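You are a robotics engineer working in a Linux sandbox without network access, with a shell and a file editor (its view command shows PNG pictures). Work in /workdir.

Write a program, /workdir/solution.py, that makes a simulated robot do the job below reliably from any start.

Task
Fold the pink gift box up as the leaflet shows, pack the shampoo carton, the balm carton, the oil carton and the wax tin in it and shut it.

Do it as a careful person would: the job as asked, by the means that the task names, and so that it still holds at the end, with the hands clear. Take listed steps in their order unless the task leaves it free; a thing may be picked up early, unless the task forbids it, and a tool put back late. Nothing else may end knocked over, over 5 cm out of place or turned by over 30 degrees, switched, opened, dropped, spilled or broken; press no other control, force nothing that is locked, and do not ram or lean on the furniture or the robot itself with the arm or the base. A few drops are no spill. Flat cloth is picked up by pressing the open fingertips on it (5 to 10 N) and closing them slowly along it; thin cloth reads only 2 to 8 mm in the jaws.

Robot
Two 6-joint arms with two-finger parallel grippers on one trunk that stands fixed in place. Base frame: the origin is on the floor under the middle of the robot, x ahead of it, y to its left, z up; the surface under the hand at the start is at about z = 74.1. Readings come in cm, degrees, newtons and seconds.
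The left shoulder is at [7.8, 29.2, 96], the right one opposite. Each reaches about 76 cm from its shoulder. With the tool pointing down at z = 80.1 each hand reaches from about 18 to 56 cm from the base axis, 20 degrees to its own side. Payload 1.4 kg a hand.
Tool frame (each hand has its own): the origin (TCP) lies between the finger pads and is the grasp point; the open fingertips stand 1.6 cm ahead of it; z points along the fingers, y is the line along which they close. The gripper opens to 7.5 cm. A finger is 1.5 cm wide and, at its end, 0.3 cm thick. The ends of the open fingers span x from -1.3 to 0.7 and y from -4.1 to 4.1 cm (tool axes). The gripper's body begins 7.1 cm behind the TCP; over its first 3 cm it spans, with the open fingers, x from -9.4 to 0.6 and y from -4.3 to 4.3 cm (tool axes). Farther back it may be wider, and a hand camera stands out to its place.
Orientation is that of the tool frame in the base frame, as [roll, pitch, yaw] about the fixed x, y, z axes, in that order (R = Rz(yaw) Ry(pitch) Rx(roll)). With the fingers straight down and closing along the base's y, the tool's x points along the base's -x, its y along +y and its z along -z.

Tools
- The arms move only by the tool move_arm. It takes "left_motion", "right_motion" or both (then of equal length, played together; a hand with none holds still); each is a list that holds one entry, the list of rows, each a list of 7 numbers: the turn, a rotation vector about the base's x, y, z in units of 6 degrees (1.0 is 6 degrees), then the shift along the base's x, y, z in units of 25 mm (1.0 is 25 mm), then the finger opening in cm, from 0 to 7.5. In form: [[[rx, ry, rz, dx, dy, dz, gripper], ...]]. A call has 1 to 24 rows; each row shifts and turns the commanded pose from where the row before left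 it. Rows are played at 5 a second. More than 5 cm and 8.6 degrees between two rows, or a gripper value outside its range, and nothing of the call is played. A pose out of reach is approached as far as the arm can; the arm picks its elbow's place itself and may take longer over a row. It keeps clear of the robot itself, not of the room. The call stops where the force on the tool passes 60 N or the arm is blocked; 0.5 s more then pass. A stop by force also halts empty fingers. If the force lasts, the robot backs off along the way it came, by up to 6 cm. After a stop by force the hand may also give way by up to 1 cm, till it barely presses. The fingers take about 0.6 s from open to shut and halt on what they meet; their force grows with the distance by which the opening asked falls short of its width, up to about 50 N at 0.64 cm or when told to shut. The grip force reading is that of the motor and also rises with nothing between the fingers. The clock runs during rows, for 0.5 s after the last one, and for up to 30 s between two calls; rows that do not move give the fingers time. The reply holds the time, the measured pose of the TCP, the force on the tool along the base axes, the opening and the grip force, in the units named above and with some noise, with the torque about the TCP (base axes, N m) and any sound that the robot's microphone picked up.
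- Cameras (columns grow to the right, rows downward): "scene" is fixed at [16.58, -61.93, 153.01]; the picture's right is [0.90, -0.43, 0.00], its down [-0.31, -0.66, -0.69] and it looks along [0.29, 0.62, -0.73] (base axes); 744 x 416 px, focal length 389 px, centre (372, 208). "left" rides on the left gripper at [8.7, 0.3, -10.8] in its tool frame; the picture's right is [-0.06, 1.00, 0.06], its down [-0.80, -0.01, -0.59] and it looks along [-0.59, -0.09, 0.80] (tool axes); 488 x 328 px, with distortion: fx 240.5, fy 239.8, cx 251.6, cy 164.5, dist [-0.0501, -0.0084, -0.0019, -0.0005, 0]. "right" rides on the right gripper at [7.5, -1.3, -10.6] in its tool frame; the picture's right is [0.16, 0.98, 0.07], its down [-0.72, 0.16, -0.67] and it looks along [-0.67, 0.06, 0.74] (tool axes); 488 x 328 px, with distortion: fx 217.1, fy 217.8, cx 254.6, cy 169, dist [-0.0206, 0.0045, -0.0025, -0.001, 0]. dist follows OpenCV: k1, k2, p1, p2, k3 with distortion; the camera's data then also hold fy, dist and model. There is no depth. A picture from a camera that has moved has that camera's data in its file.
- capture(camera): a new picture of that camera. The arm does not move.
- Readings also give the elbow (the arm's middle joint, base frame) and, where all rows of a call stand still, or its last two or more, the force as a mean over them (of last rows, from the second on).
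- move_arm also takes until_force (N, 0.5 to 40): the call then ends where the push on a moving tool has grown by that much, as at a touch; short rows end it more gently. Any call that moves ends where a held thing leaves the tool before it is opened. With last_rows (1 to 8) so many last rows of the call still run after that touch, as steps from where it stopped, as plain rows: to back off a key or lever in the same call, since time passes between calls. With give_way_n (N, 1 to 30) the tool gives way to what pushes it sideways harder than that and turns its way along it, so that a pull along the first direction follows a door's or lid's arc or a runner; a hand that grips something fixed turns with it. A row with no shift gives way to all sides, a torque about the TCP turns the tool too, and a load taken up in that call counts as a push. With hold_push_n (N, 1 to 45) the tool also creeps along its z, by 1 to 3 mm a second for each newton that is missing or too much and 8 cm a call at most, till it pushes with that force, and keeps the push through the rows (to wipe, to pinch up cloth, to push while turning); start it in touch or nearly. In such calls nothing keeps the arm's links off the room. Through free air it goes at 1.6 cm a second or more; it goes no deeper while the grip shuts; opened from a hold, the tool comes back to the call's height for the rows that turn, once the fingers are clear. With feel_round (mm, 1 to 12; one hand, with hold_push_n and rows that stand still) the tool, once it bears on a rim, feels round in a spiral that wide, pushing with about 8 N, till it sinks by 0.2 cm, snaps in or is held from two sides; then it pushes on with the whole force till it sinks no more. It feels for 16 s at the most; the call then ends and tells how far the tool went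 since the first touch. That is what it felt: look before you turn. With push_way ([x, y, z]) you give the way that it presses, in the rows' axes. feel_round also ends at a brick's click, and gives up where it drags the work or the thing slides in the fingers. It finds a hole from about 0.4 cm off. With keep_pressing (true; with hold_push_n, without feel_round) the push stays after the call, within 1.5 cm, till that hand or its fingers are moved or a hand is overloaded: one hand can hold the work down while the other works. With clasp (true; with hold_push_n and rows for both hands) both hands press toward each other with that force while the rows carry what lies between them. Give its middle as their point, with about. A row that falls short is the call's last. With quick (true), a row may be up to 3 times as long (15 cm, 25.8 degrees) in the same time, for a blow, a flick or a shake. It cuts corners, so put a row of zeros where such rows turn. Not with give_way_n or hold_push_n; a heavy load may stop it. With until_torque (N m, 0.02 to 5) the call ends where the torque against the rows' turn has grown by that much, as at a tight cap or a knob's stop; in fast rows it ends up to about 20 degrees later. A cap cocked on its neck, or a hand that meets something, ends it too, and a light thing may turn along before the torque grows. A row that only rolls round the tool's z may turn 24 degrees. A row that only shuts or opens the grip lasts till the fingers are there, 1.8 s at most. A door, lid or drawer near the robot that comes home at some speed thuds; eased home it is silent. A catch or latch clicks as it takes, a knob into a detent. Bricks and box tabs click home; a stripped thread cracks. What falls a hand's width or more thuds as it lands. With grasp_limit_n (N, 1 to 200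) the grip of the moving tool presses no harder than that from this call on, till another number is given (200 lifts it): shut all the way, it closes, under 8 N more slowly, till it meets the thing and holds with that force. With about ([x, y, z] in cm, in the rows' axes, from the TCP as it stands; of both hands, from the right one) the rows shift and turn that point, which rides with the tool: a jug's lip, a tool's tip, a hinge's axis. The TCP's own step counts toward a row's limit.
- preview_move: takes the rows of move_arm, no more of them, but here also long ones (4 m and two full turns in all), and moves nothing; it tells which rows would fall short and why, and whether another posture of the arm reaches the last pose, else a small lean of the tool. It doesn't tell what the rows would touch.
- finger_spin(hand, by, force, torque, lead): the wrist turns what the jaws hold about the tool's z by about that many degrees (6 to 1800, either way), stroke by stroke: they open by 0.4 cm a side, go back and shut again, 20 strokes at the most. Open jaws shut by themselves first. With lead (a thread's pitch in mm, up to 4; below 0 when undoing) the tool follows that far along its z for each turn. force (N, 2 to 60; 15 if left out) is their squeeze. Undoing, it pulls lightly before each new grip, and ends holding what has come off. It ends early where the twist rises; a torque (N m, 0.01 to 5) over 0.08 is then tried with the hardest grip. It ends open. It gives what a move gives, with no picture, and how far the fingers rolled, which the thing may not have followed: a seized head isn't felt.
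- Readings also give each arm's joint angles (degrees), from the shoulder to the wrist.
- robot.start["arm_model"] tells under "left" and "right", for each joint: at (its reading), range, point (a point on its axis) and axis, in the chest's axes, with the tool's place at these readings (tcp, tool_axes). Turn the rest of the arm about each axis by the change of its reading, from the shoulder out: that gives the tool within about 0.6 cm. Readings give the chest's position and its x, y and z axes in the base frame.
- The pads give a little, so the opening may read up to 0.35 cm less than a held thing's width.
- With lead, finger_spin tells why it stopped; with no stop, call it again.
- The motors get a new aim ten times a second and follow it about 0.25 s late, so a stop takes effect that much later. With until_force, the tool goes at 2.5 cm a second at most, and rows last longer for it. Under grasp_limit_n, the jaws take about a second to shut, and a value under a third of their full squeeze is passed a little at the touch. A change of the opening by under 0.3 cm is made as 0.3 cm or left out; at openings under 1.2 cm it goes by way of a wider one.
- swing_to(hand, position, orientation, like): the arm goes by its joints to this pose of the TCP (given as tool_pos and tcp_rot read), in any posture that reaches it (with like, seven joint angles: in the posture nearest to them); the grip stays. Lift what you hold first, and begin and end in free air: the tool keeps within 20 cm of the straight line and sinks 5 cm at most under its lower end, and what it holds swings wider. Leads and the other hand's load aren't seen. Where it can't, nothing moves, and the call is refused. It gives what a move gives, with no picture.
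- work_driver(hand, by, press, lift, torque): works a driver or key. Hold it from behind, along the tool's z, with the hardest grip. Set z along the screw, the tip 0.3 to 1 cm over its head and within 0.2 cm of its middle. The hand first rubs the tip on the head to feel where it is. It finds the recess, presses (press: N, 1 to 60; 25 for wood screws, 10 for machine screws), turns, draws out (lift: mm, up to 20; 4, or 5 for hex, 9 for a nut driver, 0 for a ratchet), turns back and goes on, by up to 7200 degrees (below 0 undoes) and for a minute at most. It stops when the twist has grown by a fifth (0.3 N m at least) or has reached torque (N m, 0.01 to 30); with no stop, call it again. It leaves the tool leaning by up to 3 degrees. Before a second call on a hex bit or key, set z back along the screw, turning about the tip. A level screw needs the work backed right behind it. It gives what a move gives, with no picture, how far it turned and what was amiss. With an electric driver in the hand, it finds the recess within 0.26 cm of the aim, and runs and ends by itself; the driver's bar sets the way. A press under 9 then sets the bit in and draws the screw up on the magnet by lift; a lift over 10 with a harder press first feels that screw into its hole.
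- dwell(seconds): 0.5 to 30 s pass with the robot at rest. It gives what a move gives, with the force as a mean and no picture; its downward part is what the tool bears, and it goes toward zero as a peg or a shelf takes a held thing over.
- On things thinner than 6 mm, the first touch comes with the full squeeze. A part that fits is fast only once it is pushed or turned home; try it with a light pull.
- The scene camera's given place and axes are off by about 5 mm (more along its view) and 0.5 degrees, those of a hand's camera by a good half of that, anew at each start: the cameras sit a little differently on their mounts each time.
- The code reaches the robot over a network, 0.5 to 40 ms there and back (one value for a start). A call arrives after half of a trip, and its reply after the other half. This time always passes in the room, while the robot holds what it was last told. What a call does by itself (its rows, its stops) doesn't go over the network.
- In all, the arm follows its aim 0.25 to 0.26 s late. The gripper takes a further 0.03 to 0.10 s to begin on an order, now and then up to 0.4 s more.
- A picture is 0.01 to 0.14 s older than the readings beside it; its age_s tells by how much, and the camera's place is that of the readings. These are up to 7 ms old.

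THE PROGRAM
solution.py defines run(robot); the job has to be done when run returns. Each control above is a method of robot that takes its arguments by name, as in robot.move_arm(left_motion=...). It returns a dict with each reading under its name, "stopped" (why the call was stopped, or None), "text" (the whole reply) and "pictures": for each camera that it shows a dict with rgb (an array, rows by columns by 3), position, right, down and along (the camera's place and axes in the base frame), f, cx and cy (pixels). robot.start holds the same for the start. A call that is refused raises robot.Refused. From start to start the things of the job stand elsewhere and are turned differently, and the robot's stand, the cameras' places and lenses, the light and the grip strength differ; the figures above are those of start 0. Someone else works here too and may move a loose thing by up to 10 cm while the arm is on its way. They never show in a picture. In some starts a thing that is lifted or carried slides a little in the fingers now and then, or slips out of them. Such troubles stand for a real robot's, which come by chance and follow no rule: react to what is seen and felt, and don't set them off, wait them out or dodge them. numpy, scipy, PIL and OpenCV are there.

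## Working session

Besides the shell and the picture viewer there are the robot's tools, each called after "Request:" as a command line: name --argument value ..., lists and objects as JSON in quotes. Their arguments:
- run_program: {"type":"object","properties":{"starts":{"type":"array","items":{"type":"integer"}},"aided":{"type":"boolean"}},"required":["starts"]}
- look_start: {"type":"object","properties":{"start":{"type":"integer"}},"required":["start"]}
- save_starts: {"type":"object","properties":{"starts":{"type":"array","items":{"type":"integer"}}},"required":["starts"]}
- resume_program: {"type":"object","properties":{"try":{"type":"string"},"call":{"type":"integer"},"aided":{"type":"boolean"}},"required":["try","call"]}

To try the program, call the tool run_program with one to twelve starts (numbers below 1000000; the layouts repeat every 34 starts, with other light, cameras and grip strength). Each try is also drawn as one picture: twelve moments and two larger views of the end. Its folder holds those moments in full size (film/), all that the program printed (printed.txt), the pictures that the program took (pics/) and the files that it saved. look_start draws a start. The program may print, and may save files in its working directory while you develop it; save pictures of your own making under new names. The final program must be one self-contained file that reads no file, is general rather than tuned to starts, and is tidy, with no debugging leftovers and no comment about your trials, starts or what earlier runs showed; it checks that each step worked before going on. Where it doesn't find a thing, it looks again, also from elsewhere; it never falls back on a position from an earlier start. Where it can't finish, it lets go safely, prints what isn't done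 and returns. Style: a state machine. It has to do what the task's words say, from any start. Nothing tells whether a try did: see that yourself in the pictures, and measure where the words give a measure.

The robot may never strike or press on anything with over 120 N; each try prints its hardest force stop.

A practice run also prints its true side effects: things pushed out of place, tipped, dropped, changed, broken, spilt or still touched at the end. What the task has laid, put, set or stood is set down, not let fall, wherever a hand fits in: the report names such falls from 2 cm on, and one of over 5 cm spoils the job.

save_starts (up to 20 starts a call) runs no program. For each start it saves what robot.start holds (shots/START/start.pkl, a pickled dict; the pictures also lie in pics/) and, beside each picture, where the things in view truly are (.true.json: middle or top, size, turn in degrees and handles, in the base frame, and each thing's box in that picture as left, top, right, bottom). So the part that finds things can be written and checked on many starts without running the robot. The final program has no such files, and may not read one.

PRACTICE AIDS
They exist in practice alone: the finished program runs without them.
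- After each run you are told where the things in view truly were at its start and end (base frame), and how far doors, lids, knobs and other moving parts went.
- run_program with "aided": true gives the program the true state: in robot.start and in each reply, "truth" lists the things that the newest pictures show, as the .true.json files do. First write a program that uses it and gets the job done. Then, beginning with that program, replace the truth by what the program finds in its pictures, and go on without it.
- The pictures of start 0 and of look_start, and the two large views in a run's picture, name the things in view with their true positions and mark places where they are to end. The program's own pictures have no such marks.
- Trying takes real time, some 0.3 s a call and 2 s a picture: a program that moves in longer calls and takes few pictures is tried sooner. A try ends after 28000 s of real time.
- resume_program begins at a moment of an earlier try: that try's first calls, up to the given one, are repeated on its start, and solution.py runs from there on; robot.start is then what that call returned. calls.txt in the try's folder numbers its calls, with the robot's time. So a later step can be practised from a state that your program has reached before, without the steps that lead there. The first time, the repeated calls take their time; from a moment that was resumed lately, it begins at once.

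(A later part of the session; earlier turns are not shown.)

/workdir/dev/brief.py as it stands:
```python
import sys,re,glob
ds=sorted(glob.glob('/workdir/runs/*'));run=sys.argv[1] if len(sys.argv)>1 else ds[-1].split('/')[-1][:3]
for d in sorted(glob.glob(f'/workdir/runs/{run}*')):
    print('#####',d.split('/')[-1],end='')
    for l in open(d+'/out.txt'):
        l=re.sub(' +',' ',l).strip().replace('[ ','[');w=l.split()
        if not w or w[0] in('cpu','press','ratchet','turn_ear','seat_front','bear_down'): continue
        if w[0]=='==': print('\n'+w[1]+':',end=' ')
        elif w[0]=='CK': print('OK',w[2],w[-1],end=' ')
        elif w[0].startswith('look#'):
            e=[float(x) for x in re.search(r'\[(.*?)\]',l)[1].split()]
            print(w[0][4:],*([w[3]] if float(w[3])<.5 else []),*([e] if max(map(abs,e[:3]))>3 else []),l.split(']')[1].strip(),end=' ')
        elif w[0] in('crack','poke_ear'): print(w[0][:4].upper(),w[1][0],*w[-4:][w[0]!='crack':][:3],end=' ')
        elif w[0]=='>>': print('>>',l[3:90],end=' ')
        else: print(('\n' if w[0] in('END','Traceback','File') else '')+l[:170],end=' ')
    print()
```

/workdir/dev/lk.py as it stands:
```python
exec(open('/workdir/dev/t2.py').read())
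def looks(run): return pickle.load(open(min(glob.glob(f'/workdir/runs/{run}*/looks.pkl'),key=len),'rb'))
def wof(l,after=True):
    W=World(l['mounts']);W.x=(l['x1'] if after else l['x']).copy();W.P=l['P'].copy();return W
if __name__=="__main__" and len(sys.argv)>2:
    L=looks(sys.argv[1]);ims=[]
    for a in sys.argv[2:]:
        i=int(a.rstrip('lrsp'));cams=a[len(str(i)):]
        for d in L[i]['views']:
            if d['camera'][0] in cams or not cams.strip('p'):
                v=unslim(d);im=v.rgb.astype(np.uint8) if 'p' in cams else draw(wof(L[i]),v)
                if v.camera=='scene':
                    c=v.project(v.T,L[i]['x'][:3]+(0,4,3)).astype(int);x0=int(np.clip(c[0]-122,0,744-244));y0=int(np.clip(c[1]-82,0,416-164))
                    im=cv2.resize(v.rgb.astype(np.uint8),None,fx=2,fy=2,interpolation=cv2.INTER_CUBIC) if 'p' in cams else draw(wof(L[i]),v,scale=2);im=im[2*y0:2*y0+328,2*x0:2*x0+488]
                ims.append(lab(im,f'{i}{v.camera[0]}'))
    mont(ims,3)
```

```bash
cd /workdir && cat src/h_job.py src/i_run.py
```

```text
# ---------------------------------------------------------------- the job

FRONT_RANGES = {"front": (0, 96), "rim&inner": (0, 92)}
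LID_RANGES = {"back": (0, 92), "lid": (0, 96)}
TUCKS = (("flap", 102, 45), ("wing+", 178, 89), ("wing-", 178, 89))   # how far each is bent over, and is to stay


class Job(Folder):
    """The steps of the job. Each looks what is left to do, does it and checks it, or raises a Setback."""

    def survey(self):
        """Finds the blank, the table's edge and the goods, and measures the arms' errors against the blank."""
        world = self.world
        views = [self.picture(camera) for camera in CAMERAS]
        if world.find_box(views, np.arange(-180, 180, 4)) < 0.45 or world.observe(views, {}) < 0.6:
            self.park()
            raise Setback("the blank is not in view")
        for hand, (turn, height) in itertools.product(HANDS, ((-40, 13), (20, 9), (-90, 9))):
            place = (np.clip(world.x[0] - 7, 33, 38), 9 * SIDE[hand], world.x[2] + height)
            self.alone(hand, Step(tool_at(rot(EZ, turn * SIDE[hand]) @ DOWN, place), 3.0))
            views.append(self.picture(hand))
            world.sight_fingers(views[-1], self.arms[hand].width)
            world.observe(views[-1:], {})
        self.park()
        world.find_table(views + self.look())
        self.seek_goods(KINDS, views)

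    def crease(self, name, stance, top, goal):
        """Works a flap over in pinches, each up to the top angle, till it stays at the goal."""
        self.doubts, place = {name: (0, min(goal + 36, 102))}, self.world.x[:2].copy()
        for _ in range(14):
            before = self.world.angle(name)
            if name in SIDES and before > 50:
                self.doubts = {name: (32, 96), f"front ear{name[-1]}&back ear{name[-1]}": (-44, 0)}
            if before >= goal:
                return
            if norm(self.world.x[:2] - place) > 3.5:
                raise Setback("the box has crept away")
            if before < 7:
                self.crack(stance, flap_length(name), 26 if name in SIDES else 31)
            else:
                self.ratchet(stance, flap_length(name), top)
            self.gauge(stance)
            if goal - 6 < self.world.angle(name) < before + 1.5 and before > 30:
                return
        raise Setback(f"the {name.strip('+-')} does not stay up")

    def fold_side(self):
        """Folds up the side that the hands can best get at."""
        names = [name for name in SIDES if self.world.angle(name) < 77]
        if names:
            stance, = self.arrange(lambda: max((self.best(self.flap_options(name, (0, -3, 3, -6, 6))) for name in names),
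                                               key=lambda plan: plan[0]), 7, -2)
            name = stance.crease
            self.alone(stance.hand, stance.step(flap_length(name) - 7, 0, 0, WIDE, INNER))
            self.look_again()
            self.crease(name, stance, 172, 85)
            self.lift(stance.hand)
            self.inspect()

    def fold_ears(self):
        for name in ("front ear+", "back ear+", "front ear-", "back ear-"):
            self.doubts = {name: (-45, 102)}
            for _ in range(4):
                if self.world.angle(name) >= 84:
                    break
                stance, hold = self.ear_stance(name)
                self.take_hold(hold, stance.hand, stance.poke(-30), 15)
                if self.world.angle(name) < 35:
                    self.poke_ear(stance)
                    self.lift(stance.hand)
                    self.inspect()
                if self.world.angle(name) > 15:
                    self.turn_ear(stance, 178)
                    self.lift(stance.hand)
                self.release(hold)
                self.inspect()
            if self.world.angle(name) < 78:
                raise Setback("an ear does not stay in")

    def fold_front(self):
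        world, self.doubts = self.world, FRONT_RANGES
        if not self.tabs_clicked() and world.angle("front") < 80:
            if world.angle("front") + self.front_roll() < 18:
                stance, = self.arrange(lambda: self.best(self.flap_options("rim", (0, -1.5, 1.5), 5.07, False)))
                self.alone(stance.hand, stance.step(-2, 0, 0, WIDE, INNER))
                self.crack(stance, 5.07, 33)
                self.gauge(stance)
                self.lift(stance.hand)
            stance, hold = self.front_stance()
            outside = stance.scoop(11, 0).raised(11)
            self.take_hold(hold, stance.hand, stance.step(2, 11, 0, 3), 26)
            self.gauge(stance, outside)
            if self.front_roll() < 42:
                self.scoop_front(stance)
                self.curl_front(stance)
                self.gauge(stance, outside)
            if self.front_roll() < 38 or world.angle("front") < 20:
                raise Setback("the front wall did not come up")
            self.roll_front(stance)
            self.seat_front(stance)
            self.lift(stance.hand)
            self.release(hold)
            self.inspect()
        for x, most in ((0, 22), (-4, 26), (4, 30)):
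            if not self.tabs_clicked() and world.angle("front") >= 80:
                self.press_tabs(x, most)
        if not self.tabs_clicked():
            raise Setback("the tabs have not clicked home")
        self.doubts = {}
        for name, angle in {"front": 89.5, "rim": 80, "inner": 99}.items():
            world.expect(name, angle)
        for name in (*SIDES, "front ear+", "front ear-"):
            world.expect(name, 89.3)

    def raise_back(self):
        world = self.world
        if world.angle("flap") < 18:
            stance, = self.arrange(lambda: self.best(self.flap_options("flap", (0, -3, 3), whole=False)))
            self.alone(stance.hand, stance.step(-3, 0, 0, WIDE, INNER))
            self.crease("flap", stance, 100, 18)
            self.lift(stance.hand)

        def plan():
            raised = panel_blocks(world.poses(changes={"back": 90, "lid": 30}))
            return self.choose(self.lid_options(23.6, 0), self.holds([(0, -3), (-3, -3), (3, -3)], raised[5:7], grip=3.0))

        stance, hold = self.arrange(plan, 7, -7.5)
        arm, self.doubts = self.arms[stance.hand], LID_RANGES
        self.take_hold(hold, stance.hand, stance.heave(26.6, 0), 14)
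        self.raise_lid(stance, "flap", 32)
        stood = world.angle("back") > 70
        arm.go(stance.heave(8.8, 76), stance.heave(14, 56), stance.heave(22, 40), stance.heave(28, 25))
        self.inspect()
        self.lift(stance.hand)
        self.release(hold)
        if not stood:
            raise Setback("the back wall did not come up")

    def fold_tucks(self):
        """The wings must stand by themselves to pass the sides. The flap is to keep its spring, which holds the lid."""
        world = self.world

        def holds():
            return self.rim_holds((0, -4, 4), 12) if world.packed else self.holds([(x, y) for x in (0, -3, 3) for y in (-3, 0)])

        for name, top, goal in TUCKS:
            if world.packed:
                self.doubts = {name: (0, 130)}
                self.overlook()
            if world.angle(name) < goal - 6:
                stance, hold = self.arrange(lambda: self.choose(self.flap_options(name, (0, -2, 2)), holds()))
                self.take_hold(hold, stance.hand, self.on_lid(stance, world.angle("back")), 12)
                self.bear_down(stance)
                self.crease(name, stance, top, goal)
                world.expect("back", 25, 5)
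                self.lift(stance.hand)
                self.release(hold)
                self.doubts = LID_RANGES
                self.inspect()

    def pack(self):
        world = self.world
        for name in [name for name in KINDS if name not in world.packed]:
            for _ in range(3):
                self.seek_goods([name])
                if name not in world.goods:
                    raise Setback(f"the {name} is not in view")
                picks = self.grasps(world.goods[name], 1.6)
                if self.best(picks)[0] > -4:
                    break
                self.draw_near(world.goods[name])
            else:
                raise Setback(f"the {name} can't be taken")

            def plan():
                pairs = itertools.product(picks, self.grasps(self.slot(world.goods[name])[0], 0))
                return max(((self.comfort(a[0]) + self.comfort(b[0] + 1) - a[1], a[4], b[4]) for a, b in pairs
                            if (a[4].hand, a[4].lean) == (b[4].hand, b[4].lean) and b[0] > 0.1),
                           key=lambda pair: pair[0], default=(-np.inf, None, None))

            take, put = self.arrange(plan, 8)
            self.pick(world.goods[name], take)
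            self.stow(put)

    def lid_angle(self):
        return self.world.angle("back") + self.world.angle("lid") - 90

    def shut(self):
        """One hand stops the box at its front while the other brings the lid down; then the first tucks the flap in."""
        world, self.doubts = self.world, LID_RANGES

        def plan():
            fronts = self.rank([(cost + 0.3 * abs(s.along), s.hand, [
                s.stop(0.6, 0.2), s.stop(4, 10), s.step(-1.5, 7, -40, 0.2, INNER), s.flush(0, 12)], s)
                for cost, s in self.stances("front", (0, -2, 2), (-12, 4, 20, 35))], self.standing("back"))
            return self.choose(self.lid_options(20, 90), fronts)

        back, front = self.arrange(plan, 13.5, -7.5)
        pusher, tucker = self.arms[back.hand], self.arms[front.hand]
        self.travel(**{back.hand: self.over(back.heave(26, 0)), front.hand: front.stop(4, 8)})
        self.look_again()
        tucker.settle(front.stop(1.5, 1))
        tucker.go(front.stop(0.6, 0.6), front.stop(0.6, 0.2, 6))
        self.raise_lid(back, "lid", 28.16)
        if world.angle("back") < 75:
            raise Setback("the back wall did not come up")
        for name in ("back ear+", "back ear-"):
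            world.expect(name, 91)
        pusher.go(back.heave(8.8, 80), back.heave(8.8, 56), back.heave(12.2, 56), speed=0.8)
        pusher.go(*[back.heave(12.2, angle, 1.5) for angle in (75, 92, 105)],
                  *[back.lower(angle, 2.2) for angle in (40, 48, 56, 66)], speed=0.5)
        tucker.relax()
        tucker.glide(front.stop(3.5, 2), front.stop(4, 9))
        aim = self.set_ajar(back, 66)
        self.tuck_flap(back.as_aimed(pusher), front, aim)
        self.press_flush(pusher, front.as_aimed(tucker))
        if not self.is_shut():
            raise Setback("the lid does not stay shut")

    def is_shut(self):
        return self.lid_angle() > 84

    def set_ajar(self, back, aim):
        """Lowers the lid till its flap hangs just over the rim, and tells at what angle the hand aims for that."""
        pusher = self.arms[back.hand]
        for _ in range(4):
            self.world.loosen_box(0.6, 2)
            self.look(doubts={"back": (88, 88), "lid": (30, 85)})
            if abs(self.lid_angle() - 66) < 3:
                break
            aim += np.clip(0.9 * (66 - self.lid_angle()), -8, 8)
            pusher.go(back.as_aimed(pusher).lower(aim, 2.2), speed=0.4)
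        if abs(self.lid_angle() - 66) > 7:
            raise Setback("the lid does not come down")
        return aim

    def tuck_flap(self, back, front, aim):
        """One hand braces the lid's hinge; the other bends the flap in and draws it down into the box."""
        world, pusher, tucker = self.world, self.arms[back.hand], self.arms[front.hand]
        tucker.settle(front.tuck(self.lid_angle(), world.angle("flap") - 10).raised(1.2))
        self.look([front.hand])
        lid, push = self.lid_angle(), 1.0
        tucker.settle(front.tuck(lid, world.angle("flap") - 15))
        for bends in ((*np.linspace(world.angle("flap"), 104, 5)[1:], 104), (104, 104)):
            for flap in bends:
                step = front.tuck(lid, flap, push)
                tucker.go(step, speed=0.4)
                push = np.clip(push + 3 * tucker.miss(step) @ front.frame()[:3, 0] + (flap < 100), 1, 11)
                pusher.go(back.lower(aim, 2.2, max(push - 2.5, 0)))
            world.loosen_box(0.4, 1)
            world.expect("lid", world.angle("lid"), 4)
            self.look(doubts={"flap": (40, 120)})
            back, front = back.as_aimed(pusher), front.as_aimed(tucker)
        if world.angle("flap") < 85:
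            raise Setback("the flap does not bend in")
        for angle in np.linspace(lid, 78, 4)[1:]:
            tucker.go(front.tuck(angle, 103, push, 1), speed=0.4)
            pusher.go(back.lower(aim + angle - lid, 2.2, max(push - 3, 0) * (angle < 78)), speed=0.3)
        tucker.go(front.tuck(75, 92), front.tuck(74, 50), speed=0.4)
        pusher.go(back.lower(85, 4), speed=0.3)

    def press_flush(self, pusher, front):
        """Presses the lid home with one finger, till the other one bears on the rim."""
        world, tucker = self.world, self.arms[front.hand]
        tucker.glide(front.stop(1, 9), front.flush(3.5))
        world.loosen_box(0.6, 2)
        world.expect("flap", 90)
        self.look(doubts={"lid": (70, 92)})
        tucker.go(front.flush(1), front.flush(0, 10), speed=0.4, rest=1)
        pusher.relax()
        pusher.glide(*[pusher.here()._replace(grip=WIDE).raised(rise) for rise in (0.4, 5)], speed=0.5)
        tucker.relax()
        self.lift(front.hand)
        world.loosen_box(0.6, 2)
        self.inspect()

    def clear_up(self):
        self.park()
        self.look(doubts=LID_RANGES)

    def recover(self):
        """Lets go gently, clears the hands, and looks how things stand."""
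        for arm in self.arms.values():
            arm.relax()
        for arm in self.arms.values():
            if arm.carried and arm.width > arm.carried.size[1] - 0.9:
                self.set_down(arm)
            arm.carried = None
            arm.go(arm.here()._replace(grip=min(arm.width + 3.5, WIDE)), speed=0.5, grasp_limit_n=200)
        for hand in sorted(HANDS, key=lambda hand: -self.arms[hand].place()[2, 3]):
            self.lift(hand)
            self.arms[hand].realign()
        self.park()
        for arm in self.arms.values():
            arm.realign()
        self.world.loosen_box(1.5, 4)
        self.look(doubts=LID_RANGES if self.world.angle("back") > 3 else self.doubts)
        if self.doubts:
            self.overlook()


# ---------------------------------------------------------------- the state machine

class State(enum.Enum):
    """The states in their order: what each is for, its step, and how often that may be tried."""
    SURVEY = ("find the blank", Job.survey, 3)
    ONE_SIDE = ("fold up one side", Job.fold_side, 6)
    OTHER_SIDE = ("fold up the other side", Job.fold_side, 6)
    EARS = ("turn in the ears", Job.fold_ears, 5)
    FRONT = ("roll the front wall over and click its tabs home", Job.fold_front, 6)
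    BACK = ("fold up the back wall", Job.raise_back, 4)
    TUCKS = ("fold the wings and the flap", Job.fold_tucks, 5)
    PACK = ("pack the goods", Job.pack, 10)
    SHUT = ("shut the lid", Job.shut, 5)
    CLEAR = ("take the hands clear", Job.clear_up, 3)
    DONE = ("", None, 0)

    def __init__(self, purpose, step, tries):
        self.purpose, self.step, self.tries = purpose, step, tries

    def onward(self):
        """This state and those after it."""
        return list(State)[list(State).index(self):]


def attempt(job, step):
    """Takes a step, and tells whether it worked."""
    try:
        step(job)
        return True
    except (Setback, job.robot.Refused) as trouble:
        print("Setback:", trouble)
        return False


def work(job, state):
    failures = dict.fromkeys(State, 0)
    while state is not State.DONE and failures[state] < state.tries:
        if not attempt(job, state.step):
            failures[state] += 1
            any(attempt(job, Job.recover) for _ in range(3))
            if state is State.SHUT and failures[state] < state.tries:
                state = State.TUCKS
        elif state is State.CLEAR and not job.is_shut():
            state = State.SHUT
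            failures[state] += 1
        else:
            state = state.onward()[1]
    return state


def run(robot):
    left = work(Job(robot), State.SURVEY).onward()[:-1]
    print("Not done: " + "; ".join(state.purpose for state in left) if left else "The box is folded, packed and shut.")
```

```bash
cd /workdir && cat src/d_world.py
```

```text
# ---------------------------------------------------------------- what is known

class World:
    """A Kalman filter over the box's pose, its crease angles, and the errors of the arms and cameras."""

    BOX = np.arange(4)                                  # x, y, table height, yaw
    PLACE = np.array([0, 1, 3])
    CREASE = {name: 3 + i for i, name in enumerate(NAMES) if i}
    OFFSET = {"left": np.arange(18, 24), "right": np.arange(24, 30)}
    PLAY = {"left": np.arange(30, 36), "right": np.arange(36, 42)}
    MOUNT = {"left": np.arange(42, 48), "right": np.arange(48, 54), "scene": np.arange(54, 60)}
    PLAY_SD = np.array([0.2, 0.2, 0.22, 0.3, 0.3, 0.25])

    def __init__(self, mounts):
        self.mounts = mounts
        self.x = np.zeros(60)
        self.x[2] = 74.0
        sd = np.full(60, 0.1)
        sd[self.BOX] = 2, 2, 0.9, 4
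        sd[self.MOUNT["scene"]] = 0.5, 0.5, 0.9, 0.5, 0.5, 0.5
        for hand in HANDS:
            sd[self.OFFSET[hand]] = 1.0, 1.3, 1.8, 2.8, 2.2, 2.5
            sd[self.PLAY[hand]] = self.PLAY_SD
            sd[self.MOUNT[hand]] = 0.25, 0.25, 0.4, 0.3, 0.3, 0.3
        self.P = np.diag(sd ** 2)
        self.table, self.depth = pose(p=(20, 0, 0)), 40.0   # the table's near edge, and how far it is free behind that
        self.goods, self.packed = {}, {}                    # loose goods in the base frame, packed ones in the box's
        self.match = 0.0                                    # the share of the box's outline that the last look bore out

    def box(self, x=None):
        x = self.x if x is None else x
        return pose(rot(EZ, x[3]), x[:3])

    @contextmanager
    def box_at(self, place):
        """Imagines the box at another place (x, y, yaw)."""
        here = self.x[self.PLACE]
        self.x[self.PLACE] = place
        try:
            yield
        finally:
            self.x[self.PLACE] = here

    def angle(self, name):
        return self.x[self.CREASE[name]]

    def poses(self, x=None, changes=()):
        x = self.x if x is None else x
        return folded(self.box(x), {**{name: x[i] for name, i in self.CREASE.items()}, **dict(changes)})

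    def joint_error(self, hand, q, x=None):
        """By how much the unloaded joints truly differ from their readings."""
        x = self.x if x is None else x
        error = x[self.OFFSET[hand]] + x[self.PLAY[hand]]
        error[3] -= 0.9 * sin(q[1] + q[2] + q[3] - 180)
        return error

    def eye(self, view, x=None):
        x = self.x if x is None else x
        T = view.T
        if view.camera in HANDS:
            q = view.read + view.bend + self.joint_error(view.camera, view.read, x)
            T = fk(view.camera, q) @ self.mounts[view.camera]
        return T @ nudge(x[self.MOUNT[view.camera]])

    def expect(self, name, angle, sd=0.1):
        i = self.CREASE[name]
        self.x[i], self.P[i, :], self.P[:, i] = angle, 0, 0
        self.P[i, i] = sd ** 2

    def loosen_box(self, shift, turn):
        self.P[self.PLACE, self.PLACE] += shift ** 2, shift ** 2, turn ** 2

    def arm_moved(self, hand, degrees, load):
        i, keep = self.PLAY[hand], 0.95 * np.exp(-degrees / 40)
        self.x[i] *= keep
        self.P[i, :] *= keep
        self.P[:, i] *= keep
        self.P[i, i] += (1 - keep ** 2) * (self.PLAY_SD + 0.06 * abs(load)) ** 2

    def measure(self, J, miss, sd):
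        gain = self.P @ J.T @ np.linalg.inv(J @ self.P @ J.T + np.eye(len(J)) * sd ** 2)
        self.x = self.x + gain @ miss
        self.P = self.P - gain @ J @ self.P

    def find_box(self, views, yaws):
        """Puts the box where its shape best covers the pink in the views; tells how well it does (1 at best)."""
        maps, best = [], (-np.inf,)
        for view in views:
            px, seen = view.table_pixels(self.eye(view), self.x[2])
            maps.append(np.float32(seen * (2.0 * sample(view.tinted(PINK), px) - 1)))
        share = 1 / np.maximum(np.sum(np.abs(maps), 0), 1)
        for yaw in yaws:
            poses, score = self.poses(np.r_[self.x[:3], yaw, self.x[4:]]), 0
            for view, evidence in zip(views, maps):
                eye, shape = self.eye(view)[:3, 3] - self.x[:3], np.zeros((145, 145), np.float32)
                for name, T in poses.items():
                    rays = apply(T, np.insert(PANELS[name].outline, 2, MID, 1)) - self.x[:3] - eye
                    shadow = eye[:2] - rays[:, :2] * eye[2] / np.minimum(rays[:, 2:], -1)
                    cv2.fillPoly(shape, [np.rint(shadow / CELL + 72).astype(np.int32)], 1)
                rim = cv2.dilate(shape, np.ones((9, 9))) - shape
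                score = score + cv2.filter2D(evidence * share, -1, 0.5 * (shape / shape.sum() - rim / rim.sum()),
                                             borderType=cv2.BORDER_CONSTANT)
            best = max(best, (score.max(), *GRID.reshape(-1, 3)[score.argmax(), :2], yaw))
        self.x[self.PLACE] = best[1:]
        self.loosen_box(1.5, 4)
        return best[0]

    def find_table(self, views):
        """Finds the table's near edge as the longest straight line before the blank."""
        evidence = np.zeros(GRID.shape[:2], np.float32)
        for view in views:
            px, seen = view.table_pixels(self.eye(view), self.x[2])
            seen = cv2.erode(np.uint8(seen & (sample(view.pink, px) < 25) & ~TRUNK), np.ones((3, 5)))
            shade = cv2.blur(np.log(sample(view.rgb, px) + 10), (1, 3))
            change = norm(np.roll(shade, 1, 1) - np.roll(shade, -1, 1))
            grey = np.roll(np.ptp(shade, axis=2), -3, 1) < 0.2
            evidence += np.clip(change / 0.15 - 0.3, 0, 1) * seen * grey
        blank, y, best = apply(self.box(), EDGE_PLACE), GRID[:, :1, 1], (-np.inf,)
        for turn in np.arange(-15, 15.1, 0.5):
            depths = blank @ rot(EZ, turn)[:, 0]
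            edges = depths.min() - np.arange(-10, 17, CELL)
            x = (edges - y * sin(turn)) / cos(turn)
            lengths = sample(evidence, (np.stack(np.broadcast_arrays(x, y), -1) - GRID[0, 0, :2]) / CELL).sum(0)
            best = max(best, (lengths.max(), turn, edges[lengths.argmax()], depths.max()))
        _, turn, edge, farthest = best
        middle = apply(self.box(), (0, 7, 0)) @ rot(EZ, turn)[:, 1]
        self.table, self.depth = pose(rot(EZ, turn)) @ pose(p=(edge, middle, 0)), farthest + 4 - edge

    def sight_fingers(self, view, grip):
        """Corrects a hand camera's mount by where its picture shows the two fingertips."""
        i, J, miss = self.MOUNT[view.camera], [], []
        for finger in (1, -1):
            def corners(six):
                return view.project(self.mounts[view.camera] @ nudge(six), blade_corners(finger, grip))
            px = corners(self.x[i])
            origin = np.rint(px[0]).astype(int) - (14, 8)
            shape = np.full((28 * 8, 29 * 8), 255, np.uint8)
            cv2.fillConvexPoly(shape, cv2.convexHull(np.rint((px - origin) * 8 + 3.5).astype(np.int32)), 0)
            shape = cv2.GaussianBlur(cv2.resize(shape, (29, 28), interpolation=cv2.INTER_AREA), (0, 0), 1)
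            window = view.bright[origin[1] - 16:origin[1] + 44, origin[0] - 16:origin[0] + 45]
            match = cv2.matchTemplate(np.minimum(window, np.percentile(window, 60)), shape.astype(np.float32),
                                      cv2.TM_CCOEFF_NORMED)
            _, best, _, at = cv2.minMaxLoc(cv2.resize(match, None, fx=5, fy=5, interpolation=cv2.INTER_CUBIC))
            if best < 0.9:
                return False
            rows = np.zeros((2, len(self.x)))
            rows[:, i] = np.transpose([(corners(self.x[i] + 0.01 * u)[0] - px[0]) / 0.01 for u in np.eye(6)])
            J.append(rows)
            miss.append((np.array(at) - 2) / 5 - 16)
        self.measure(np.vstack(J), np.concatenate(miss), 0.6)
        return True

    def edge_jacobian(self, view, x, eye, poses, edges):
        """How each edge sample moves along its normal with each unknown."""
        local = apply(inv(eye), edges.place)
        grad_local = np.stack([((view.lens(local + 0.01 * u) - edges.px) * edges.normal).sum(1) / 0.01
                               for u in np.eye(3)], 1)
        grad = grad_local @ eye[:3, :3].T

        def turned(axes, points):
            return RAD * (np.cross(edges.place, grad) @ axes.T - grad @ np.cross(axes, points).T)

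        J = np.zeros((len(grad), len(x)))
        axes = np.array([EZ] + [poses[name][:3, :3] @ PANELS[name].axis for name in NAMES[1:]])
        points = np.array([apply(poses[name], PANELS[name].crease) for name in NAMES])
        J[:, 3:18] = turned(axes, points) * CARRIES[:, edges.panel].T
        J[:, :3] = grad
        J[:, self.MOUNT[view.camera]] = -np.hstack([grad_local, RAD * np.cross(local, grad_local)])
        if view.camera in HANDS:
            arm = -turned(*joint_axes(view.camera, view.read + self.joint_error(view.camera, view.read, x)))
            J[:, self.OFFSET[view.camera]] = J[:, self.PLAY[view.camera]] = arm
        return J

    def fit(self, views, start, skip=()):
        """The estimate and its covariance that best match the edges in these views, but for the skipped panels."""
        counts = ~CARRIES[[NAMES.index(names.split("&")[0]) for names in skip]].any(0)
        x, prior = start.copy(), np.linalg.inv(self.P)
        H = prior
        for share in (1, 0.65, 0.4, 0.25, 0.14, 0.07, 0, 0):
            poses, parts = self.poses(x), []
            for view in views:
                eye = self.eye(view, x)
                edges = visible_edges(view, eye, poses)
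                if len(edges.px) < 8:
                    continue
                J = self.edge_jacobian(view, x, eye, poses, edges)
                reach = np.maximum(1.5, share * np.minimum(1.5 * np.sqrt(((J @ self.P) * J).sum(1)), 24))
                miss, found = find_edges(view, edges, reach)
                parts.append((J, miss, reach, found * counts[edges.panel] * np.minimum(edges.length / 12, 0.7)))
            if not parts:
                break
            J, miss, reach, weight = map(np.concatenate, zip(*parts))
            step = np.zeros(len(x))
            for narrow in (1, 0.7, 0.5):
                w = weight / (1 + ((miss - J @ step) / (narrow * reach + 0.5)) ** 2) ** 2
                w /= np.maximum(1, 0.3 * reach) ** 2
                H = prior + J.T @ (J * w[:, None])
                step = np.linalg.solve(H, J.T @ (w * miss) - prior @ (x - start))
            x += step
        P = np.linalg.inv(H)
        return x, (P + P.T) / 2

    def support(self, views, x, slack=1.5):
        """For each panel: the length of its edges (pixels) that the views bear out, and the length they should."""
        poses, hit, due = self.poses(x), np.zeros(len(NAMES)), np.zeros(len(NAMES))
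        for view in views:
            edges = visible_edges(view, self.eye(view, x), poses)
            if len(edges.px):
                miss, found = find_edges(view, edges, slack)
                hit += np.bincount(edges.panel, edges.length * found * np.exp(-0.5 * (miss / slack) ** 2), len(NAMES))
                due += np.bincount(edges.panel, edges.length, len(NAMES))
        return hit, due

    def merits(self, views, x, guesses, slack):
        """How well the views bear out each guess at the creases. The edges are looked at for the likelier ones only."""
        guesses = np.array([[guess.get(name, x[i]) for name, i in self.CREASE.items()] for guess in guesses])
        xs = [np.r_[x[:4], guess, x[18:]] for guess in guesses]
        foldings, merits = [self.poses(guess) for guess in xs], np.full(len(xs), -np.inf)
        areas = sum(likeness(view, self.eye(view, x), foldings) for view in views) - 0.25 * abs(guesses - self.x[4:18]).sum(1)
        for k in np.argsort(-areas)[:40]:
            hit, due = self.support(views, xs[k], slack)
            merits[k] = areas[k] + (hit - 0.4 * due).sum()
        return merits

    def scan(self, views, x, doubts):
        """The best few guesses at the doubtful creases, each within its range."""
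        grid = np.array(list(itertools.product(*[np.arange(low, high + 1, 2 + len(doubts)) for low, high in doubts.values()])))
        guesses = [{name: angle for names, angle in zip(doubts, row) for name in names.split("&")} for row in grid]
        merits = self.merits(views, x, guesses, 2.5)
        for _ in range(3):
            best = merits.argmax()
            merits[abs(grid - grid[best]).max(1) < 13] = -np.inf
            yield guesses[best]

    def observe(self, views, doubts):
        """Takes in the views, and tells what share of the box's outline they bear out."""
        creases = [i for i in self.CREASE.values() if self.P[i, i] > 0.02]
        self.P[creases, creases] += 4
        best, fits = self.fit(views, self.x, doubts), []
        if doubts:
            for guess in self.scan(views, best[0], doubts):
                start = self.x.copy()
                for name, angle in guess.items():
                    self.expect(name, self.angle(name), 2 + len(guess))
                    start[self.CREASE[name]] = angle
                fits.append(self.fit(views, start))
            best = max(fits, key=lambda fit: self.merits(views, fit[0], [{}], 1.5)[0])
        self.x, self.P = best
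        hit, due = self.support(views, self.x)
        return hit.sum() / (due.sum() + 1)

    def update(self, views, doubts):
        """Like observe, but searches for the box anew if it is not where it was."""
        before = self.x.copy(), self.P.copy()
        self.match = self.observe(views, doubts)
        if self.match < 0.6 and len(views) > 1:
            first, (self.x, self.P) = (self.x, self.P, self.match), before
            self.find_box(views, self.x[3] + np.arange(-45, 46, 3))
            self.match = self.observe(views, doubts)
            if self.match <= first[2] + 0.1:
                self.x, self.P, self.match = first
```

```bash
cd /workdir && cat f.sh && python3 dev/brief.py 082_start19 | cut -c1-220 | sed -n 1,200p | tail -n 45
```

```text
#!/bin/bash
sed 's/  */ /g; s/\[ /[/g; s/ \]/]/g' $(ls -d /workdir/runs/${1}* | awk '{print length, $0}' | sort -n | head -1 | cut -d' ' -f2)/full.txt | sed -n "/look#$2 /,/look#$3 /p" | cut -c1-140
##### 082_start19
survey: OK c24 box=43.0,1.0,-37,t0 
fold_side: CRAC r -90 12 4.7 #4 s-:11/9 #5 s-:23/23 #6 s-:35/33 #7 s-:44/43 #8 s-:61/61 #9 s-:81/81 be-:-4/-7 fe-:-4/-7 #10 s-:86/87 be-:-12/-12 fe-:-13/-12 #11 s-:100/87 be-:-13/-12 fe-:-24/-12 OK c125 box=44.9,-0.7,-37
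fold_side: CRAC r 90 19 4.7 #14 s+:10/12 #15 s+:28/25 #16 s+:34/33 #17 s+:39/39 #18 s+:44/44 #19 s+:76/78 #20 fe+:-8/-9 s+:84/85 be+:-10/-9 #21 fe+:-12/-14 s+:87/88 be+:-13/-14 #22 fe+:-16/-14 s+:88/88 be+:-14/-14 OK c24
fold_ears: POKE r 90 0 36 #24 0.45  #25 fe+:49/47 #26 0.44  #27 fe+:95/90 drag [35.3 -16. 7.5] POKE l -90 0 36 #33 be+:51/50 #34 0.45  #35 be+:100/92 POKE r 90 0 26 #38 fe-:52/50 #39 0.42  #40 fe-:95/92 drag [38.3 -16. 7
fold_front: drag [35.3 -16. 7.5] CRAC r 90 12 5.1 #50 0.25  #51 inner:5/9 rim:4/0 front:0/0 drag [41.4 -16. -6.5] #55 inner:1/9 rim:1/0 front:2/0 scoop_front right front 0 90 4 curl_front right front 0 90 4 SETBACK the f
recover: #56 inner:1/8 rim:1/0 front:2/0 #57 inner:0/8 rim:0/0 front:3/0 
fold_front: CRAC r 90 12 5.1 #58 0.44 inner:2/8 #59 inner:7/13 rim:6/0 front:-1/0 #60 inner:8/13 rim:6/0 #61 inner:8/13 rim:7/0 front:-3/0 scoop_front right front 0 90 4 curl_front right front 0 90 4 SETBACK the front wa
recover: #62 inner:4/10 rim:5/1 front:0/0 #63 inner:1/10 rim:1/1 front:3/0 
fold_front: CRAC r 90 12 5.1 #64 inner:4/10 #65 inner:11/18 rim:6/0 front:1/0 #66 inner:11/18 rim:7/0 #67 inner:10/18 rim:8/0 front:-2/0 scoop_front right front 0 90 4 curl_front right front 0 90 4 SETBACK the front wall
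recover: #68 inner:12/19 rim:13/0 front:-5/0 #69 inner:9/19 rim:8/0 front:0/0 
fold_front: CRAC r 90 12 5.1 #70 inner:11/19 rim:8/0 #71 inner:13/22 rim:10/0 front:-1/0 #72 inner:14/22 rim:9/0 #73 inner:14/22 rim:10/0 front:-2/0 scoop_front right front 0 90 4 curl_front right front 0 90 4 SETBACK th
recover: #74 inner:13/23 rim:12/0 front:-2/0 #75 inner:13/23 rim:11/0 front:-1/0 
fold_front: #76 inner:13/23 rim:10/0 #77 inner:14/23 rim:10/0 front:-1/0 scoop_front right front 0 90 4 curl_front right front 0 90 4 SETBACK the front wall did not come up curl_front ['fold_front', 'f', 'curl_front'] 
recover: #78 inner:14/24 rim:13/1 front:-2/0 #79 inner:13/24 rim:11/1 front:-1/0 
fold_front: #80 inner:14/24 rim:11/1 #81 inner:14/24 rim:11/1 front:-2/0 scoop_front right front 0 90 4 curl_front right front 0 90 4 SETBACK the front wall did not come up curl_front ['fold_front', 'f', 'curl_front'] 
recover: #82 inner:14/24 rim:13/1 front:-2/0 #83 inner:13/24 rim:12/1 front:0/0 
END call 767 t=1148 inner=24 rim=1 fe+=90 s-=84 be-=92 fe-=92 s+=88 be+=92 box=41.6,-16.9,-6,t0 
```

```bash
cd /workdir && ./f.sh 082_start19 53 56 | cut -c1-230 | head -70
```

```text
 look#53 c440 lrs 0.80 [-0.8 -0.7 -0.2 -1.3] 
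 r [-0. -8.9 10.9] m [-0. -0.3 -0.1] F [-1 -1 0] g3.1/0 
 l [-2.6 5.2 7.6] m [0.4 0.2 0.1] F [1 -1 0] g5.9/0 
 look#54 c445 lrs 0.67 [-0.8 -0.7 -0.2 -1.3] 
 press left [-3.0, 5.0, 0.3] 300 35 6.0 26
 l [-3.1 5.1 1.3] m [-0.1 0.1 -0.] F [-1 -1 -1] g5.9/0 
 l [-2.9 5.2 0.4] m [0.1 0.2 0.1] F [3 -2 -28] g5.9/0 box=42.0,-15.7,-6,t0
 r [-0.2 -18.8 11.1] m [-0.2 -0.4 0.1] F [1 0 0] g3.1/0 
 look#55 c451 rs 0.64 [-0.8 -0.7 -0.2 -1.2] inner:1/9 rim:1/0 front:2/0
 scoop_front right front 0 90 4
 r [0.1 -18.6 2.4] m [0.1 0. 1.8] F [1 1 -10] g3.1/0 
 r [0.1 -18.6 2.4] m [0.1 0. 1.8] F [0 2 -14] g3.1/0 
 r [0.1 -18.6 2.3] m [0.1 0. 1.7] F [0 3 -16] g3.1/0 
 r [0.1 -18.7 2.3] m [0.1 0.1 2.3] F [1 5 -24] g3.1/0 
 r [-1.4 -15.3 0.4] m [-1.4 1.4 -1.] F [-1 1 -2] g2.9/0 inner=4 rim=-4
 r [-1.7 -14.4 0.7] m [-1.7 2.1 -1.3] F [-1 1 2] g2.9/0 inner=8 rim=-2
 r [-1.5 -13.6 1.8] m [-1.5 2.5 -1.] F [0 0 1] g2.9/0 
 r [-1.5 -12.8 2.8] m [-1.5 2.6 -1.3] F [2 1 -1] g2.9/0 
 r [-1.4 -12.5 3.8] m [-1.4 1.5 -1.9] F [0 0 0] g2.9/0 
 r [-1.4 -11.8 4.7] m [-1.4 1.3 -1.7] F [-1 0 0] g2.9/0 
 r [-1. -11. 5.4] m [-1. 1. -1.7] F [-2 0 1] g2.9/0 
 r [-1. -9.8 6.] m [-1. 0.7 -1.8] F [1 1 0] g2.9/0 
 r [-0.7 -8.5 6.2] m [-0.7 0.3 -1.9] F [0 1 1] g2.9/0 
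 r [-0.8 -7.2 6.1] m [-0.8 0. -1.9] F [0 -1 0] g2.9/0 
 curl_front right front 0 90 4
 r [-1.4 -11.7 1.4] m [-1.4 -0.2 -2.1] F [0 1 -1] g2.9/0 
 r [-1.2 -12. 1.8] m [-1.2 -0. -2.2] F [0 0 0] g2.5/0 
 r [-1.2 -12.1 2.1] m [-1.2 0.1 -2.] F [1 0 1] g1.5/0 
 r [-1. -12.2 2.2] m [-1. 0. -2.] F [0 -1 0] g0.0/4 
SETBACK the front wall did not come up curl_front ['fold_front', 'f', 'curl_front']
 cpu 28
== recover
 l [-2.9 5. 0.8] m [-0. -0.3 0.4] F [-1 1 0] g5.9/0 
 r [-2.3 -12.2 0.4] m [-1.3 -0. -1.8] F [-1 -1 -2] g0.0/4 rim=0
 l [-2.9 5.1 0.7] m [0. 0.1 -0.1] F [1 0 0] g7.5/0 
 r [-2.2 -10.9 1.4] m [0.1 1.3 1.] F [-3 1 -13] g3.5/0 
 r [-3.1 -11. 5.7] m [-0.9 -0.2 -1.8] F [-2 1 1] g3.5/0 
 l [-3. 5.2 7.3] m [-0. 0.1 -0.2] F [0 -1 0] g7.5/0 
 l [-16. 50.4 17.4] m [0.2 -0.3 0.] F [-1 -1 0] g7.5/0 
 r [-7.1 -21. 16.6] m [-0. -0.3 -0.8] F [1 0 1] g3.5/0 
 look#56 c480 lrs 0.76 [-0.8 -0.7 -0.2 -1.3] inner:1/8 rim:1/0 front:2/0
```

```bash
cd /workdir && python3 dev/lk.py 082_start19 55 && ./f.sh 082_start19 60 62 | cut -c1-200 | head -34
```

```text
 look#60 c508 lrs 0.66 [-0.7 -0.8 -0.2 -1.2] inner:8/13 rim:6/0
 press left [-3.0, 5.0, 0.3] 300 35 6.0 26
 l [-3. 4.9 1.4] m [0. -0.1 0.1] F [0 0 -1] g6.0/0 
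 l [-3. 4.9 1.4] m [0. -0.1 0.1] F [0 0 0] g6.0/0 
 l [-3. 4.9 1.4] m [0. -0.1 0.1] F [1 -1 0] g6.0/0 
 l [-3. 5.1 0.4] m [0. 0.1 0.1] F [0 0 -26] g6.0/0 
 r [0. -18.7 11.] m [0. -0.2 -0.1] F [0 -1 0] g3.0/0 
 look#61 c516 rs 0.65 [-0.8 -0.8 -0.2 -1.2] inner:8/13 rim:7/0 front:-3/0
 scoop_front right front 0 90 4
 r [-0. -18.6 2.4] m [-0. 0. 1.8] F [-2 2 -9] g3.0/0 
 r [-0. -18.5 2.3] m [-0. 0.1 1.7] F [0 1 -10] g3.0/0 
 r [-0. -18.4 2.3] m [-0. 0.2 1.7] F [-1 2 -15] g3.0/0 
 r [0. -18.5 2.2] m [0. 0.2 2.2] F [0 4 -22] g3.0/0 
 r [-0.9 -15.5 0.6] m [-0.9 1.1 -0.7] F [-1 2 -1] g3.0/0 inner=7 rim=-3
 r [-1.7 -14.4 1.] m [-1.7 1.8 -1.3] F [-3 0 0] g3.0/0 inner=10
 r [-1.5 -13.6 2.] m [-1.5 2.3 -1.] F [0 1 0] g3.0/0 
 r [-1.3 -12.9 3.2] m [-1.3 2.1 -1.3] F [-1 0 1] g3.0/0 
 r [-1.3 -12.8 4.] m [-1.3 1. -1.7] F [-2 0 2] g3.0/0 
 r [-1.1 -11.9 5.] m [-1.1 1.3 -1.3] F [-2 0 1] g3.0/0 
 r [-0.8 -11.1 5.7] m [-0.8 0.7 -1.5] F [0 0 1] g3.0/0 
 r [-0.8 -9.8 6.3] m [-0.8 0.7 -1.3] F [-1 0 1] g3.0/0 
 r [-0.8 -8.5 6.3] m [-0.8 0.3 -1.6] F [-1 0 0] g3.0/0 
 r [-0.9 -7.3 6.4] m [-0.9 0.1 -1.6] F [0 1 -1] g3.0/0 
 curl_front right front 0 90 4
 r [-1.3 -11.6 1.8] m [-1.3 -0.1 -1.7] F [0 0 0] g3.0/0 
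 r [-1.2 -12. 2.3] m [-1.2 -0.1 -1.6] F [1 1 -1] g2.4/0 
 r [-1.2 -12. 2.4] m [-1.2 -0. -1.5] F [1 1 0] g1.5/0 
 r [-1.1 -12. 2.5] m [-1.1 -0.1 -1.5] F [1 1 1] g0.0/25 
SETBACK the front wall did not come up curl_front ['fold_front', 'f', 'curl_front']
 cpu 18
== recover
 l [-2.9 4.8 0.8] m [0.1 -0.3 0.4] F [-1 2 0] g6.0/0 
 r [-2.5 -12.1 0.8] m [-1.4 -0.1 -1.7] F [3 0 -2] g0.0/25 
 l [-3. 4.9 0.7] m [-0.1 0.1 -0.1] F [-1 0 0] g7.5/0 
```

View /workdir/v/a.png

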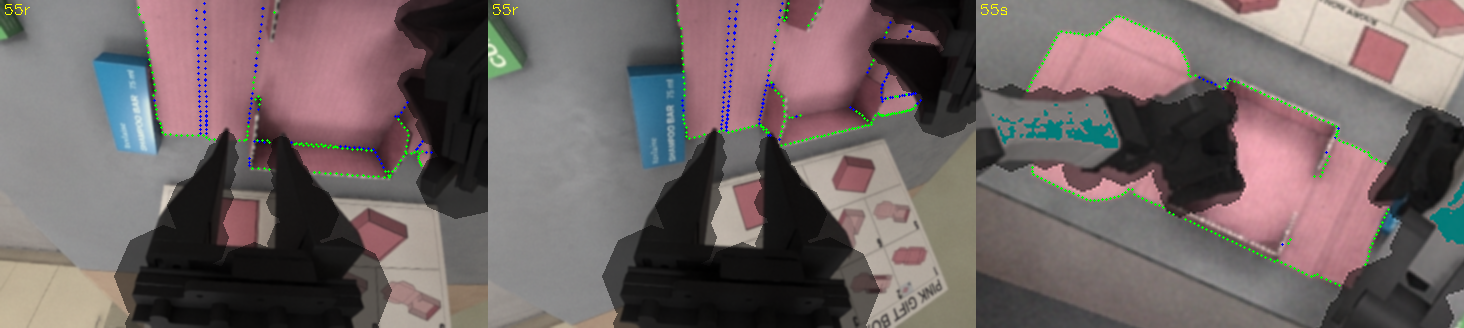

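```bash
cd /workdir && cat src/f_pack.py
```

```text
# ---------------------------------------------------------------- packing

BITE = 1.25   # how far below a good's top the fingertips reach


class Grasp(namedtuple("Grasp", "hand turn lean")):
    """A hand that closes across a good's width."""

    def step(self, good, opening, rise=0.0):
        R, point = rot(EZ, heading(good.T[:, 0]) + self.turn) @ DOWN @ rot(EY, -self.lean), np.array([-0.25, 0, 1.6])
        return Step(tool_at(R, good.place() + (good.size[2] - BITE + rise) * EZ, point),
                    min(good.size[1] + opening, WIDE), point=point)


class Hook(namedtuple("Hook", "outward slant turn length")):
    """Shut fingers that reach over a good in this direction, to draw it so far the other way."""

    def step(self, good, drawn, pull=0.0):
        F, point = rot(EZ, self.outward), np.array([-0.4, 0, 1.6])
        beyond = ((good.corners() - good.place()) @ F[:, 0]).max() + 1.1 * np.tan(RAD * (self.slant + 16)) - drawn
        R = F @ rot(EY, -self.slant) @ rot(EZ, self.turn) @ DOWN
        return Step(tool_at(R, good.place() + F @ (beyond, 0, 1.2), point), 0.2, -pull * F[:, 0], point)


class Packer(Rig):
    """The ways of finding, fetching and stowing the goods."""

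    def find_goods(self, views, names):
        """Takes for each good the find on which the views agree best."""
        world, eyes, poses = self.world, [self.world.eye(view) for view in views], self.world.poses()
        for name in names:
            masks = [cv2.dilate(view.tinted(KINDS[name][0]), np.ones((5, 5))) for view in views]
            best = (1.0, None)
            for good, score in itertools.chain(*[spot_good(*seen, name, poses, world.x[2]) for seen in zip(views, eyes)]):
                for view, eye, mask in zip(views, eyes, masks):
                    px = view.project(eye, good.dots(0.8))[None]
                    score += 0.5 * np.mean(view.shows(px) * (2.0 * sample(mask, px) - 1))
                if self.inland(good.place()) > 0 and score > best[0]:
                    best = (score, good)
            world.goods.pop(name, None)
            if best[1]:
                world.goods[name] = best[1]

    def seek_goods(self, names, views=()):
        """Looks for these goods from where the hands are, then from elsewhere."""
        self.find_goods([*views, *self.look()], names)
        for (x, y, turn), hand in itertools.product(((32, 36, 0), (24, 44, 45), (22, 22, -20), (36, 12, -30)), HANDS):
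            missing = [name for name in names if name not in self.world.goods]
            if missing:
                self.alone(hand, Step(pose(rot(EZ, turn * SIDE[hand]) @ DOWN, (x, y * SIDE[hand], self.world.x[2] + 21)), 3))
                self.find_goods(self.look(), missing)

    def sight(self, view, guess, resize=0.005):
        """The good as the view shows it near the guess, or None."""
        eye, poses = self.world.eye(view), self.world.poses()
        hull = cv2.convexHull(np.float32(view.project(eye, guess.corners())))
        near = [blob for blob in blobs(view, guess.name) if cv2.intersectConvexConvex(hull, blob)[0] > 0.25 * cv2.contourArea(blob)]
        if near:
            good, overlap = fit_good(view, eye, cv2.convexHull(np.vstack(near))[:, 0], guess, poses, resize)
            if overlap > 0.55:
                return good
        return None

    def slot(self, good):
        """Where the good is let down in the box, and how it is then slid to make room for the next one."""
        (length, width, _), packed = good.size, [other.corners() for other in self.world.packed.values()]
        if not packed:
            x, y, turn, slide = width / 2 - 7.2, 0.2, 90, (0, 0)
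        elif len(packed) == 1:
            left = packed[0][:, 0].max()
            x, y, turn = (left + 8.9) / 2, 6.8 - width / 2, 0
            slide = (left + length / 2 + 0.1 - x, 0.2)
        elif len(packed) == 2:
            back = packed[1][:, 1].min()
            x, y, turn = 7.0 - width / 2, (back - 7.35) / 2, 90
            slide = (0, back - length / 2 - 0.1 - y)
        else:
            x, y = (packed[0][:, 0].max() + packed[2][:, 0].min()) / 2, (packed[1][:, 1].min() - 6.5) / 2
            turn, slide = 0, (0, 0)
        box = self.world.box()
        return good._replace(T=box @ pose(rot(EZ, turn), (x, y, BOARD))), box[:3, :2] @ slide

    def grasps(self, good, opening):
        """Ranked ways of holding the good where it is."""
        options = []
        for hand, turn, lean in itertools.product(HANDS, range(0, 360, 30 if good.name == TIN else 180), (0, 10, 20, 30, -10, -20)):
            grasp = Grasp(hand, turn, lean)
            options.append((0.0015 * lean ** 2, hand, [grasp.step(good, opening, rise) for rise in (0, 7.5)], grasp))
        return self.rank(options, self.standing(good.name), True, self.leeway(good))

    def leeway(self, good):
        """How far a hand may enter the leaflet's space, since the good lies free there."""
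        return max(7 - self.off_leaflet(good.place()), 0)

    def draw_near(self, good):
        """Hooks the fingers behind a good that no hand can take, and draws it to where one can."""
        hand = "left" if good.place()[1] > 0 else "right"
        arm, blocks, options = self.arms[hand], self.standing(good.name) + panel_blocks(self.world.poses()), []
        outward = heading(good.place()[:2] - (6, 30 * SIDE[hand]))
        for veer, length in itertools.product(range(-80, 81, 20), range(3, 22, 3)):
            shift = -length * rot(EZ, outward + veer)[:, 0]
            swept = good.dots() + np.linspace(0, shift, 8)[:, None]
            gaps = np.min([block_distance(swept - 2 * EZ, *block).min(1) for block in blocks], 0)
            if gaps.min() > min(gaps[0] - 0.2, 1.5) and self.inland(swept[-1]).min() > 3:
                ease = self.best(self.grasps(good.moved(pose(p=0.85 * shift)), 2.4))[0]
                cost = min(0.1 * length + 0.01 * abs(veer) - ease, 16 - 0.4 * length * cos(veer))
                hooks = [Hook(outward + veer, slant, turn, length) for slant in (10, 25, 38, 50) for turn in (90, -90)]
                options += [(cost + 0.0008 * hook.slant ** 2, hand, [hook.step(good, -1).raised(6), hook.step(good, -1),
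                                                                     hook.step(good, length)], hook) for hook in hooks]
        hook = self.best(self.rank(options, self.standing(good.name), True, self.leeway(good) + 2))[1]
        if hook is None:
            raise Setback(f"the {good.name} is out of reach")
        self.alone(hand, hook.step(good, -1))
        good = self.confirm(hand, good)
        arm.settle(hook.step(good, -1))
        arm.go(hook.step(good, 0, 1), hook.step(good, hook.length, 1), speed=0.6, rest=1)
        arm.relax()
        self.world.goods[good.name] = good.moved(hook.step(good, hook.length).T @ inv(hook.step(good, 0).T))
        self.lift(hand)

    def confirm(self, hand, good):
        """The good as the hand over it sees it."""
        seen = self.sight(self.picture(hand), good, 0.04)
        if seen is None or norm(seen.place() - good.place()) > 3:
            raise Setback(f"the {good.name} is not where it was")
        return seen

    def pick(self, good, grasp):
        arm = self.arms[grasp.hand]
        opening = 2.4 if self.room(grasp.hand, [grasp.step(good, 2.4)], self.standing(good.name), True)[0] > 1 else 1.2
        self.alone(grasp.hand, grasp.step(good, opening))
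        good = self.confirm(grasp.hand, good)
        arm.settle(grasp.step(good, opening, 3))
        good = self.world.goods[good.name] = self.confirm(grasp.hand, good)
        arm.settle(grasp.step(good, opening, BITE + 0.6))
        arm.go(grasp.step(good, opening), speed=0.4, rest=1)
        if arm.miss(grasp.step(good, opening))[2] > 0.6:
            raise Setback(f"the fingers do not pass the {good.name}")
        arm.go(grasp.step(good, -1.2), rest=6, grasp_limit_n=9)
        if abs(arm.width - good.size[1]) > 0.7:
            raise Setback(f"the {good.name} is not in the jaws")
        arm.carry(good)
        del self.world.goods[good.name]
        self.lift(grasp.hand)

    def check_load(self, arm):
        """Looks at the box, and at how the good now sits in the jaws."""
        view = self.look([arm.hand])[0]
        seen = self.sight(view, arm.carried.moved(arm.place()))
        if arm.width < arm.carried.size[1] - 0.9:
            raise Setback(f"the {arm.carried.name} has slipped out")
        if seen:
            arm.carry(seen)

    def stow(self, grasp):
        """Sets the carried good down in its slot."""
        arm, world = self.arms[grasp.hand], self.world

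        def above(rise):
            step = grasp.step(self.slot(arm.carried)[0], 0)
            held, slot = arm.carried.moved(step.T), self.slot(arm.carried)[0]
            return Step(pose(p=slot.place() - held.place() + rise * EZ) @ step.T, arm.grip, point=step.point)

        self.alone(arm.hand, above(0))
        for _ in range(3):
            for rise in (5.8, 3.0):
                self.check_load(arm)
                arm.settle(above(rise))
            arm.go(above(1.2), speed=0.4, rest=1)
            if arm.miss(above(1.2))[2] < 0.5:
                break
            arm.go(above(5.8))
            world.loosen_box(0.5, 2)
            self.review(arm.hand)
        else:
            raise Setback(f"the {arm.carried.name} does not go into its place")
        slid = above(0.15)._replace(T=pose(p=self.slot(arm.carried)[1]) @ above(0.15).T)
        arm.go(above(0.5), slid.raised(0.3), slid.raised(-0.15)._replace(force=-2 * EZ), speed=0.3, rest=1)
        world.packed[arm.carried.name] = arm.carried.moved(inv(world.box()) @ slid.raised(-0.15).T)
        self.open_jaws(arm)
        world.loosen_box(0.5, 2)
        self.review(arm.hand)

    def open_jaws(self, arm):
        arm.carried = None
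        arm.relax()
        arm.go(arm.here()._replace(grip=min(arm.width + 1.0, WIDE)), speed=0.4, rest=2, grasp_limit_n=200)
        arm.go(arm.here().raised(2), speed=0.5)
        self.lift(arm.hand)

    def review(self, hand):
        """Measures where the packed goods lie."""
        world, view = self.world, self.look([hand, "scene"])[0]
        for name, good in world.packed.items():
            seen = self.sight(view, good.moved(world.box()))
            if seen:
                world.packed[name] = seen.moved(inv(world.box()))

    def set_down(self, arm, blocks=()):
        """Lowers the carried good on a free spot of the table, away from these blocks too."""
        good, blocks, options = arm.carried, [*blocks, *self.standing(), *panel_blocks(self.world.poses())], []
        for x, y, turn in itertools.product(range(28, 53, 4), range(8, 53, 4), range(0, 360, 45)):
            lying = good._replace(T=pose(rot(EZ, turn), (x, y * SIDE[arm.hand], self.world.x[2])))
            gap = min(self.inland(lying.dots()).min(), *(block_distance(lying.dots(), *block).min() for block in blocks))
            step = Step(lying.T @ inv(good.T), arm.grip)
            options.append((0.02 * y - min(gap, 5), arm.hand, [step, step.raised(7.5)], step))
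        step = self.best(self.rank(options))[1]
        self.lift(arm.hand)
        self.alone(arm.hand, step)
        arm.go(step.raised(1), step._replace(force=-2 * EZ), speed=0.6, rest=1)
        self.open_jaws(arm)
```

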